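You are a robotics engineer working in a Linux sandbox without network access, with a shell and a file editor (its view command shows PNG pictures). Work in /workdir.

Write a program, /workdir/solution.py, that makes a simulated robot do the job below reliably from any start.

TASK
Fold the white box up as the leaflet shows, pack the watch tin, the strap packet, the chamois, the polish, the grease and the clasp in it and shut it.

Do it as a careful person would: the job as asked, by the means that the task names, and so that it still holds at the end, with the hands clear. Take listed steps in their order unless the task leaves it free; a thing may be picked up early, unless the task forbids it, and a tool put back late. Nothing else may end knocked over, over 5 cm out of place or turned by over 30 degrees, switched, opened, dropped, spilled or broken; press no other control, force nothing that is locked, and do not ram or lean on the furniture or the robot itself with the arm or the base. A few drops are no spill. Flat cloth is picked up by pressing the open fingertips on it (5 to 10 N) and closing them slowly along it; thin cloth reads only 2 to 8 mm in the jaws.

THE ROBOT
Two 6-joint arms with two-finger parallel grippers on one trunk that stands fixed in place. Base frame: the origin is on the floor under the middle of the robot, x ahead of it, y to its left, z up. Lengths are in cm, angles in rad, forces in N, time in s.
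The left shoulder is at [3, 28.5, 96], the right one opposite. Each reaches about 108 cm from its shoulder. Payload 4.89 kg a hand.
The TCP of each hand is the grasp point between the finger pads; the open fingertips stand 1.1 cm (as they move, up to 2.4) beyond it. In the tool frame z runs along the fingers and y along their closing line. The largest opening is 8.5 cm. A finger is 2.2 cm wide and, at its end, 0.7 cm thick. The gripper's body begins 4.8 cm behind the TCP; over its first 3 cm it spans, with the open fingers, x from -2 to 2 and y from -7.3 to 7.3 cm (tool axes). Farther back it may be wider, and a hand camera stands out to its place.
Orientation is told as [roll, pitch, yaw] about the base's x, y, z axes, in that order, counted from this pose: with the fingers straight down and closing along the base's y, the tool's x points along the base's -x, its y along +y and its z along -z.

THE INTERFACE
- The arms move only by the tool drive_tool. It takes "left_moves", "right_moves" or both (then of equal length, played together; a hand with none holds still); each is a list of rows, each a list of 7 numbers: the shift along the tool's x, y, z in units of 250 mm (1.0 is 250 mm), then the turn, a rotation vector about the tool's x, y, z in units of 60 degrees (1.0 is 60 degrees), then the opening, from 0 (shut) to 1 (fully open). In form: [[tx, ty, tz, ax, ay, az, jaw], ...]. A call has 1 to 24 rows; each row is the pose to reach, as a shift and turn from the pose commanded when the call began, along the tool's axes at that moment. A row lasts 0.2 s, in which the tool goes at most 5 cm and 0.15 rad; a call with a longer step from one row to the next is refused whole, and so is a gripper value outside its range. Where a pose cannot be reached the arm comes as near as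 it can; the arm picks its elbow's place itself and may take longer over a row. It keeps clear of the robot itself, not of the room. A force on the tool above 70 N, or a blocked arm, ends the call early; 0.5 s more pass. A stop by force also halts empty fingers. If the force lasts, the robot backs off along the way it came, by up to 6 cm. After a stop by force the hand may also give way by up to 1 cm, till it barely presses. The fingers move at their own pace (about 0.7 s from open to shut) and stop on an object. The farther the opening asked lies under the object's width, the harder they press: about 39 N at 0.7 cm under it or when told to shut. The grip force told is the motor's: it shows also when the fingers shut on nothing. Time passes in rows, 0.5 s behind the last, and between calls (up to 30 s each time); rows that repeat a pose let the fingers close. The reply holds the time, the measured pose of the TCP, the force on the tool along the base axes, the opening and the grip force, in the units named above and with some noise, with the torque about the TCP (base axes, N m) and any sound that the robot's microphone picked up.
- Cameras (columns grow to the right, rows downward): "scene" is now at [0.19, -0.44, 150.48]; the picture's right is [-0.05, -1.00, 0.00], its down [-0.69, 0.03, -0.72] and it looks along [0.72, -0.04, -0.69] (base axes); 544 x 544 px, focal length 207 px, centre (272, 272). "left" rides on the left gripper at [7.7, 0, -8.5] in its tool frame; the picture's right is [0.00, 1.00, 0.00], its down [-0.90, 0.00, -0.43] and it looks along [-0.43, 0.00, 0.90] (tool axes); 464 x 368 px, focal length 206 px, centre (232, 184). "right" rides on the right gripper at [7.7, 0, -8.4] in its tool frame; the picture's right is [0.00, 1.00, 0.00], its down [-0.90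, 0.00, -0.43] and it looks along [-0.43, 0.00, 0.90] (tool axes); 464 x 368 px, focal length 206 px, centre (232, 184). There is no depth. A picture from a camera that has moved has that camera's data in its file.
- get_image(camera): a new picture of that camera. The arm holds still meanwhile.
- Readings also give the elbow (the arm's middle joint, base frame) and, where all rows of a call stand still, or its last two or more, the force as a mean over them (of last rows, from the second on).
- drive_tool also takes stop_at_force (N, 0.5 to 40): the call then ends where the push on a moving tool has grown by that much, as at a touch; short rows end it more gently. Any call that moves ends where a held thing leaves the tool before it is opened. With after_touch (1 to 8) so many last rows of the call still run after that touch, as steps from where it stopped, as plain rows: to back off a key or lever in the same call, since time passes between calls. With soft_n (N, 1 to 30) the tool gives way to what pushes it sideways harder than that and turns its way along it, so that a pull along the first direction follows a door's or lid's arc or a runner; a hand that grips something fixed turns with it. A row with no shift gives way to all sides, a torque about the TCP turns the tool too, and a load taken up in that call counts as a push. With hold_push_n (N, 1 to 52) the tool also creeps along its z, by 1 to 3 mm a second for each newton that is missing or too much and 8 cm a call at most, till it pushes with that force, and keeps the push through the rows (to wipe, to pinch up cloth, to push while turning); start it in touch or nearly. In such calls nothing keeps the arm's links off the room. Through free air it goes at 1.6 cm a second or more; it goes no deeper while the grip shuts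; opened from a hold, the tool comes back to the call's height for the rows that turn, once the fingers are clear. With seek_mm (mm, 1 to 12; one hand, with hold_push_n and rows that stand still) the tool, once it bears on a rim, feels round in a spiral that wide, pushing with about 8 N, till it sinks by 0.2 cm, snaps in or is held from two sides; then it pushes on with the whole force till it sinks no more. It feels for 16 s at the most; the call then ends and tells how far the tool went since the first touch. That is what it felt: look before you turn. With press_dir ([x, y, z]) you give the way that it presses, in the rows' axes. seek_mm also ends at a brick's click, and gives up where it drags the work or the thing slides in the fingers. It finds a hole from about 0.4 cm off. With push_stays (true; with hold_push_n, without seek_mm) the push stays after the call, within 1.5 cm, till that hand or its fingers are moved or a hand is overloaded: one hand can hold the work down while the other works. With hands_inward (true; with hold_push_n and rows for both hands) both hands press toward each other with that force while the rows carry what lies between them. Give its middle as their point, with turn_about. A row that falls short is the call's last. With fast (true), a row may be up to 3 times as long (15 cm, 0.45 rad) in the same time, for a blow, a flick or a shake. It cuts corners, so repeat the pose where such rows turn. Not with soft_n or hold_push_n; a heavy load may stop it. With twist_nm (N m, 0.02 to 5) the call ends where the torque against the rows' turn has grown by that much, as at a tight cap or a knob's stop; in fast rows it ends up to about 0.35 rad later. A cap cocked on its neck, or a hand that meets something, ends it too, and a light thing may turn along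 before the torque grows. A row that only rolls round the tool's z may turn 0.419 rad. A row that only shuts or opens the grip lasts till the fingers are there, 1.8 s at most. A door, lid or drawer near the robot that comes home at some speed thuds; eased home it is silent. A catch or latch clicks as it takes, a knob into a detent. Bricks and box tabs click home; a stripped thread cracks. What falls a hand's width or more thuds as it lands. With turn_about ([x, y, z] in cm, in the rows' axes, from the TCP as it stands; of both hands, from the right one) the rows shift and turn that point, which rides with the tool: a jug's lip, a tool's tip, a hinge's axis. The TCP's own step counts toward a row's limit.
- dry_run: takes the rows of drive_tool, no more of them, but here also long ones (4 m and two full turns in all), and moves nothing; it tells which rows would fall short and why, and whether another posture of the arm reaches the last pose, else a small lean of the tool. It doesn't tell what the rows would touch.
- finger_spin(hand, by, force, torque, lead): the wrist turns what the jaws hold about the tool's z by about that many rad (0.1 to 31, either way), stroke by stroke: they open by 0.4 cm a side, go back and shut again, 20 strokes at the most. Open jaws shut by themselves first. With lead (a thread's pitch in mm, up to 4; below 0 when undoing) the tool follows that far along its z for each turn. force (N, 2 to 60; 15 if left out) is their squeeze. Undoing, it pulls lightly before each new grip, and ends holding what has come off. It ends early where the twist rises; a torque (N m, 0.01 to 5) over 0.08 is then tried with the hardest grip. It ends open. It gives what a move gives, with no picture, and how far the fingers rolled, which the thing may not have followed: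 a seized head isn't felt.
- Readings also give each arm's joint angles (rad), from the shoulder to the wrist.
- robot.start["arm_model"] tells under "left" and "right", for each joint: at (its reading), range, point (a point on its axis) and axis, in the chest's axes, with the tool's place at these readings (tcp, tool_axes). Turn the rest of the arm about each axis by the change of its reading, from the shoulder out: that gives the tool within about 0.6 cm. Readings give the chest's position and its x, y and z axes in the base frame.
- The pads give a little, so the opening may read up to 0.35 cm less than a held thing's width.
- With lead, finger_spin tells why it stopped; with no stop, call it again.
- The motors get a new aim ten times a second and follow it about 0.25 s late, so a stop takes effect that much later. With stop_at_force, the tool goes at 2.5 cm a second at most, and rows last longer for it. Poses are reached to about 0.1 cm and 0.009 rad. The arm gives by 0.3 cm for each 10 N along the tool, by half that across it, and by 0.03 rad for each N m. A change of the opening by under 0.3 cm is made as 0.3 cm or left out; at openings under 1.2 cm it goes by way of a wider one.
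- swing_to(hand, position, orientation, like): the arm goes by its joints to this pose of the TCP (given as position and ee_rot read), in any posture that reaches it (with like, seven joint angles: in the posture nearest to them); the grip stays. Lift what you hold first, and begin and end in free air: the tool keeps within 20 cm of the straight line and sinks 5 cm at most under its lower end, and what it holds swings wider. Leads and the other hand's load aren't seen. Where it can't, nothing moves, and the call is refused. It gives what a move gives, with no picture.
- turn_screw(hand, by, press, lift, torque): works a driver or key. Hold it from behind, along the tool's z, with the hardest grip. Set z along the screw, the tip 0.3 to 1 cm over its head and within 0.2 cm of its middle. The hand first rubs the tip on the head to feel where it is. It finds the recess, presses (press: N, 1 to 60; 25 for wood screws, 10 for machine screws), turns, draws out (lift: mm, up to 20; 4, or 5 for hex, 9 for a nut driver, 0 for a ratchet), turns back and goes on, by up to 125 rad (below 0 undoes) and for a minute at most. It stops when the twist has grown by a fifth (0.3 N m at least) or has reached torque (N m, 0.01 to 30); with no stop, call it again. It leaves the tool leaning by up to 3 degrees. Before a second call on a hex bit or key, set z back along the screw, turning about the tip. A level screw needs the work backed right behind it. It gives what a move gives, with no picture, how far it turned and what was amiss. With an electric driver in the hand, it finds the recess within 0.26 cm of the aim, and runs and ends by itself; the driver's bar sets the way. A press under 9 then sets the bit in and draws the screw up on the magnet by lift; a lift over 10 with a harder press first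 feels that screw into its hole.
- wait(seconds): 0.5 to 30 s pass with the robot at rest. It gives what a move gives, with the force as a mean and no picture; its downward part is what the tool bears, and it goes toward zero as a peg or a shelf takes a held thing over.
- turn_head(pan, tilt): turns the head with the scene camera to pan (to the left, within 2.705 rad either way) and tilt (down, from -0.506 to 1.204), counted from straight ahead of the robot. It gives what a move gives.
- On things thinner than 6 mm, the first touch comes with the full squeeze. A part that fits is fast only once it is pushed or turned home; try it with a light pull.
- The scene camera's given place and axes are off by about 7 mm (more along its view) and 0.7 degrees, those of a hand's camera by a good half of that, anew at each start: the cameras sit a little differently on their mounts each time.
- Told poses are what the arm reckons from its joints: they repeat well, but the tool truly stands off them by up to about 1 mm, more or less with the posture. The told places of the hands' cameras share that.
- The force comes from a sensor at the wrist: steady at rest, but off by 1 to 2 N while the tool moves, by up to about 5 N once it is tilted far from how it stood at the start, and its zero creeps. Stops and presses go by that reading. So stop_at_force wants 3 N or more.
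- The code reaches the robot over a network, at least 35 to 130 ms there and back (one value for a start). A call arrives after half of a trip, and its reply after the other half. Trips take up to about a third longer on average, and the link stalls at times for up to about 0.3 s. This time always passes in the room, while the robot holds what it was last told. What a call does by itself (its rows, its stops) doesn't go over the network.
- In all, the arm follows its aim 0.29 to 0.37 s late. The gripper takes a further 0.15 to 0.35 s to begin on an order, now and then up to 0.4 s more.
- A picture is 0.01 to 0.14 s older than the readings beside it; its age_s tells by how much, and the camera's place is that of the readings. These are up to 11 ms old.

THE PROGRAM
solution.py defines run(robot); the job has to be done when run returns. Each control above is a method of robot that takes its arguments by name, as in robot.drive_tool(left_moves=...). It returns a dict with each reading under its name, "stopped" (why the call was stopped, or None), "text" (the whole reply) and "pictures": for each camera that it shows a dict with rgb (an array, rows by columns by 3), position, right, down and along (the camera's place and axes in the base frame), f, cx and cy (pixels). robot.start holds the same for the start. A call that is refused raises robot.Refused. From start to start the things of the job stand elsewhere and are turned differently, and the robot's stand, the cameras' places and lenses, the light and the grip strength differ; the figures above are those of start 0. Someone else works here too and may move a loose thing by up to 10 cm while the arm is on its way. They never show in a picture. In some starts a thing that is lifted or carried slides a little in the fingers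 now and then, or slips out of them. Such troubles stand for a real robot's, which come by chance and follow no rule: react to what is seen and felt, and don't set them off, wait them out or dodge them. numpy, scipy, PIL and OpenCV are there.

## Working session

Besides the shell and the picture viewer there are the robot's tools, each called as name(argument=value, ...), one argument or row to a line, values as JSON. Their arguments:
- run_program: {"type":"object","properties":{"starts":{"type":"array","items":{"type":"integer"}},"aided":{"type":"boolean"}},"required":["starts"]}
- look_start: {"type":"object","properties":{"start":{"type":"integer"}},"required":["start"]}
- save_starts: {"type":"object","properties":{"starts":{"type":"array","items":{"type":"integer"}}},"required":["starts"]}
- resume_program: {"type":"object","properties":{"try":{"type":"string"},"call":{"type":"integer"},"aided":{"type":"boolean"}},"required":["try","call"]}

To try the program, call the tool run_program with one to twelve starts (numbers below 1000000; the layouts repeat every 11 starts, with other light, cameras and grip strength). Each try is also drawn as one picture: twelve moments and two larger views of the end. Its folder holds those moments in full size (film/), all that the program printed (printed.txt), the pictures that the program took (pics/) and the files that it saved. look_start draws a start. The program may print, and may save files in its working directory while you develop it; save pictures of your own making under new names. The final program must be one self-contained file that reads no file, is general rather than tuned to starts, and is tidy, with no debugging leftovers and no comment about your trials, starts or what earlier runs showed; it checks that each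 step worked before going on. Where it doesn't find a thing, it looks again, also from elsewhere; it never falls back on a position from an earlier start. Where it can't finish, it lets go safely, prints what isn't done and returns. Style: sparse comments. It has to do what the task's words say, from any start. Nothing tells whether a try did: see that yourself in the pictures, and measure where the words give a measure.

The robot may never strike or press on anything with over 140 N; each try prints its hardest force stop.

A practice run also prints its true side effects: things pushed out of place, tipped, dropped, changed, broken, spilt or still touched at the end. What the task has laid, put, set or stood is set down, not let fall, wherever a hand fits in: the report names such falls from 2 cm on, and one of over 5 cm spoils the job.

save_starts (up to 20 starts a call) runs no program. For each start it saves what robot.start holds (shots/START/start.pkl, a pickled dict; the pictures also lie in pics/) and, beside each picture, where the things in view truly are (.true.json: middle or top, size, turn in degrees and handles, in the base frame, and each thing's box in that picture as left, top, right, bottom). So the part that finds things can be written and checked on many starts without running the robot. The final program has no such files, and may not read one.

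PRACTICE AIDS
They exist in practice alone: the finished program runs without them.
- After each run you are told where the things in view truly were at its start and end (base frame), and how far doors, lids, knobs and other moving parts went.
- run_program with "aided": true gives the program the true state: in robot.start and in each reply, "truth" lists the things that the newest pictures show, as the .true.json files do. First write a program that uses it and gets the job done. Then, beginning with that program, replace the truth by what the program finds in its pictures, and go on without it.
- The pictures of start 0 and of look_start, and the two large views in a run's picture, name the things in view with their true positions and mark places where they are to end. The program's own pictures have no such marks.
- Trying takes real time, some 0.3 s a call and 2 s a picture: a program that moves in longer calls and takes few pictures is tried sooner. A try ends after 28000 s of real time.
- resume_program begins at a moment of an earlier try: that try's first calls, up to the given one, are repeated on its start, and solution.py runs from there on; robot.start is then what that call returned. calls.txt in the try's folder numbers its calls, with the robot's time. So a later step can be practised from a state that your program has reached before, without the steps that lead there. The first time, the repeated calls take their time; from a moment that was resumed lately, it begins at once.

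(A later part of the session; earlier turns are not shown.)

View /workdir/tmp/m.png

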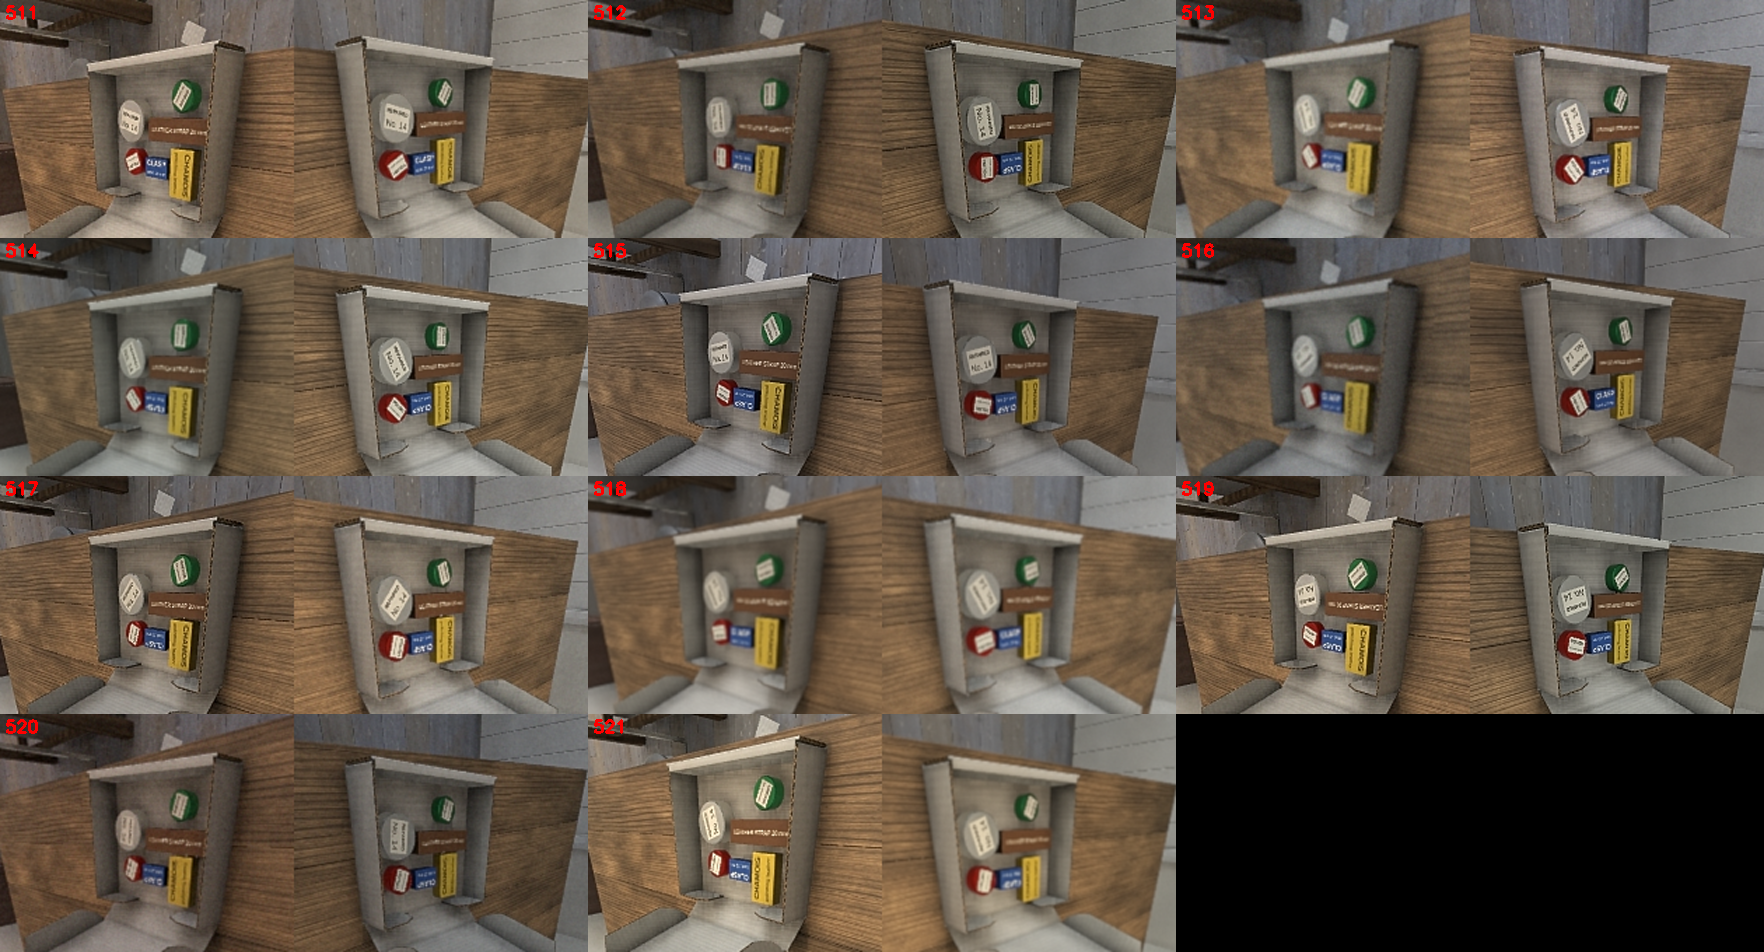

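View /workdir/tmp/m2.png

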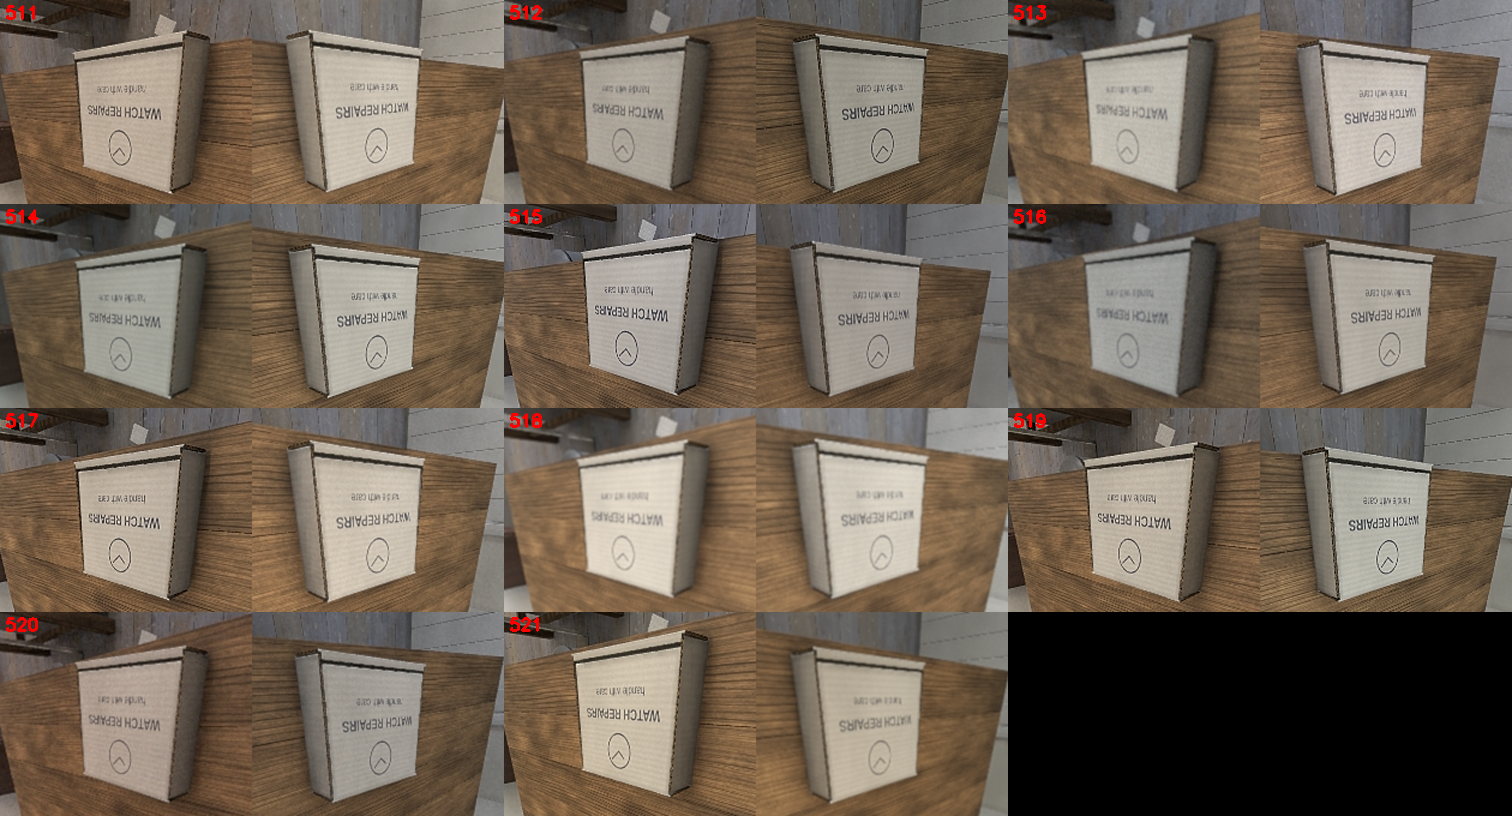

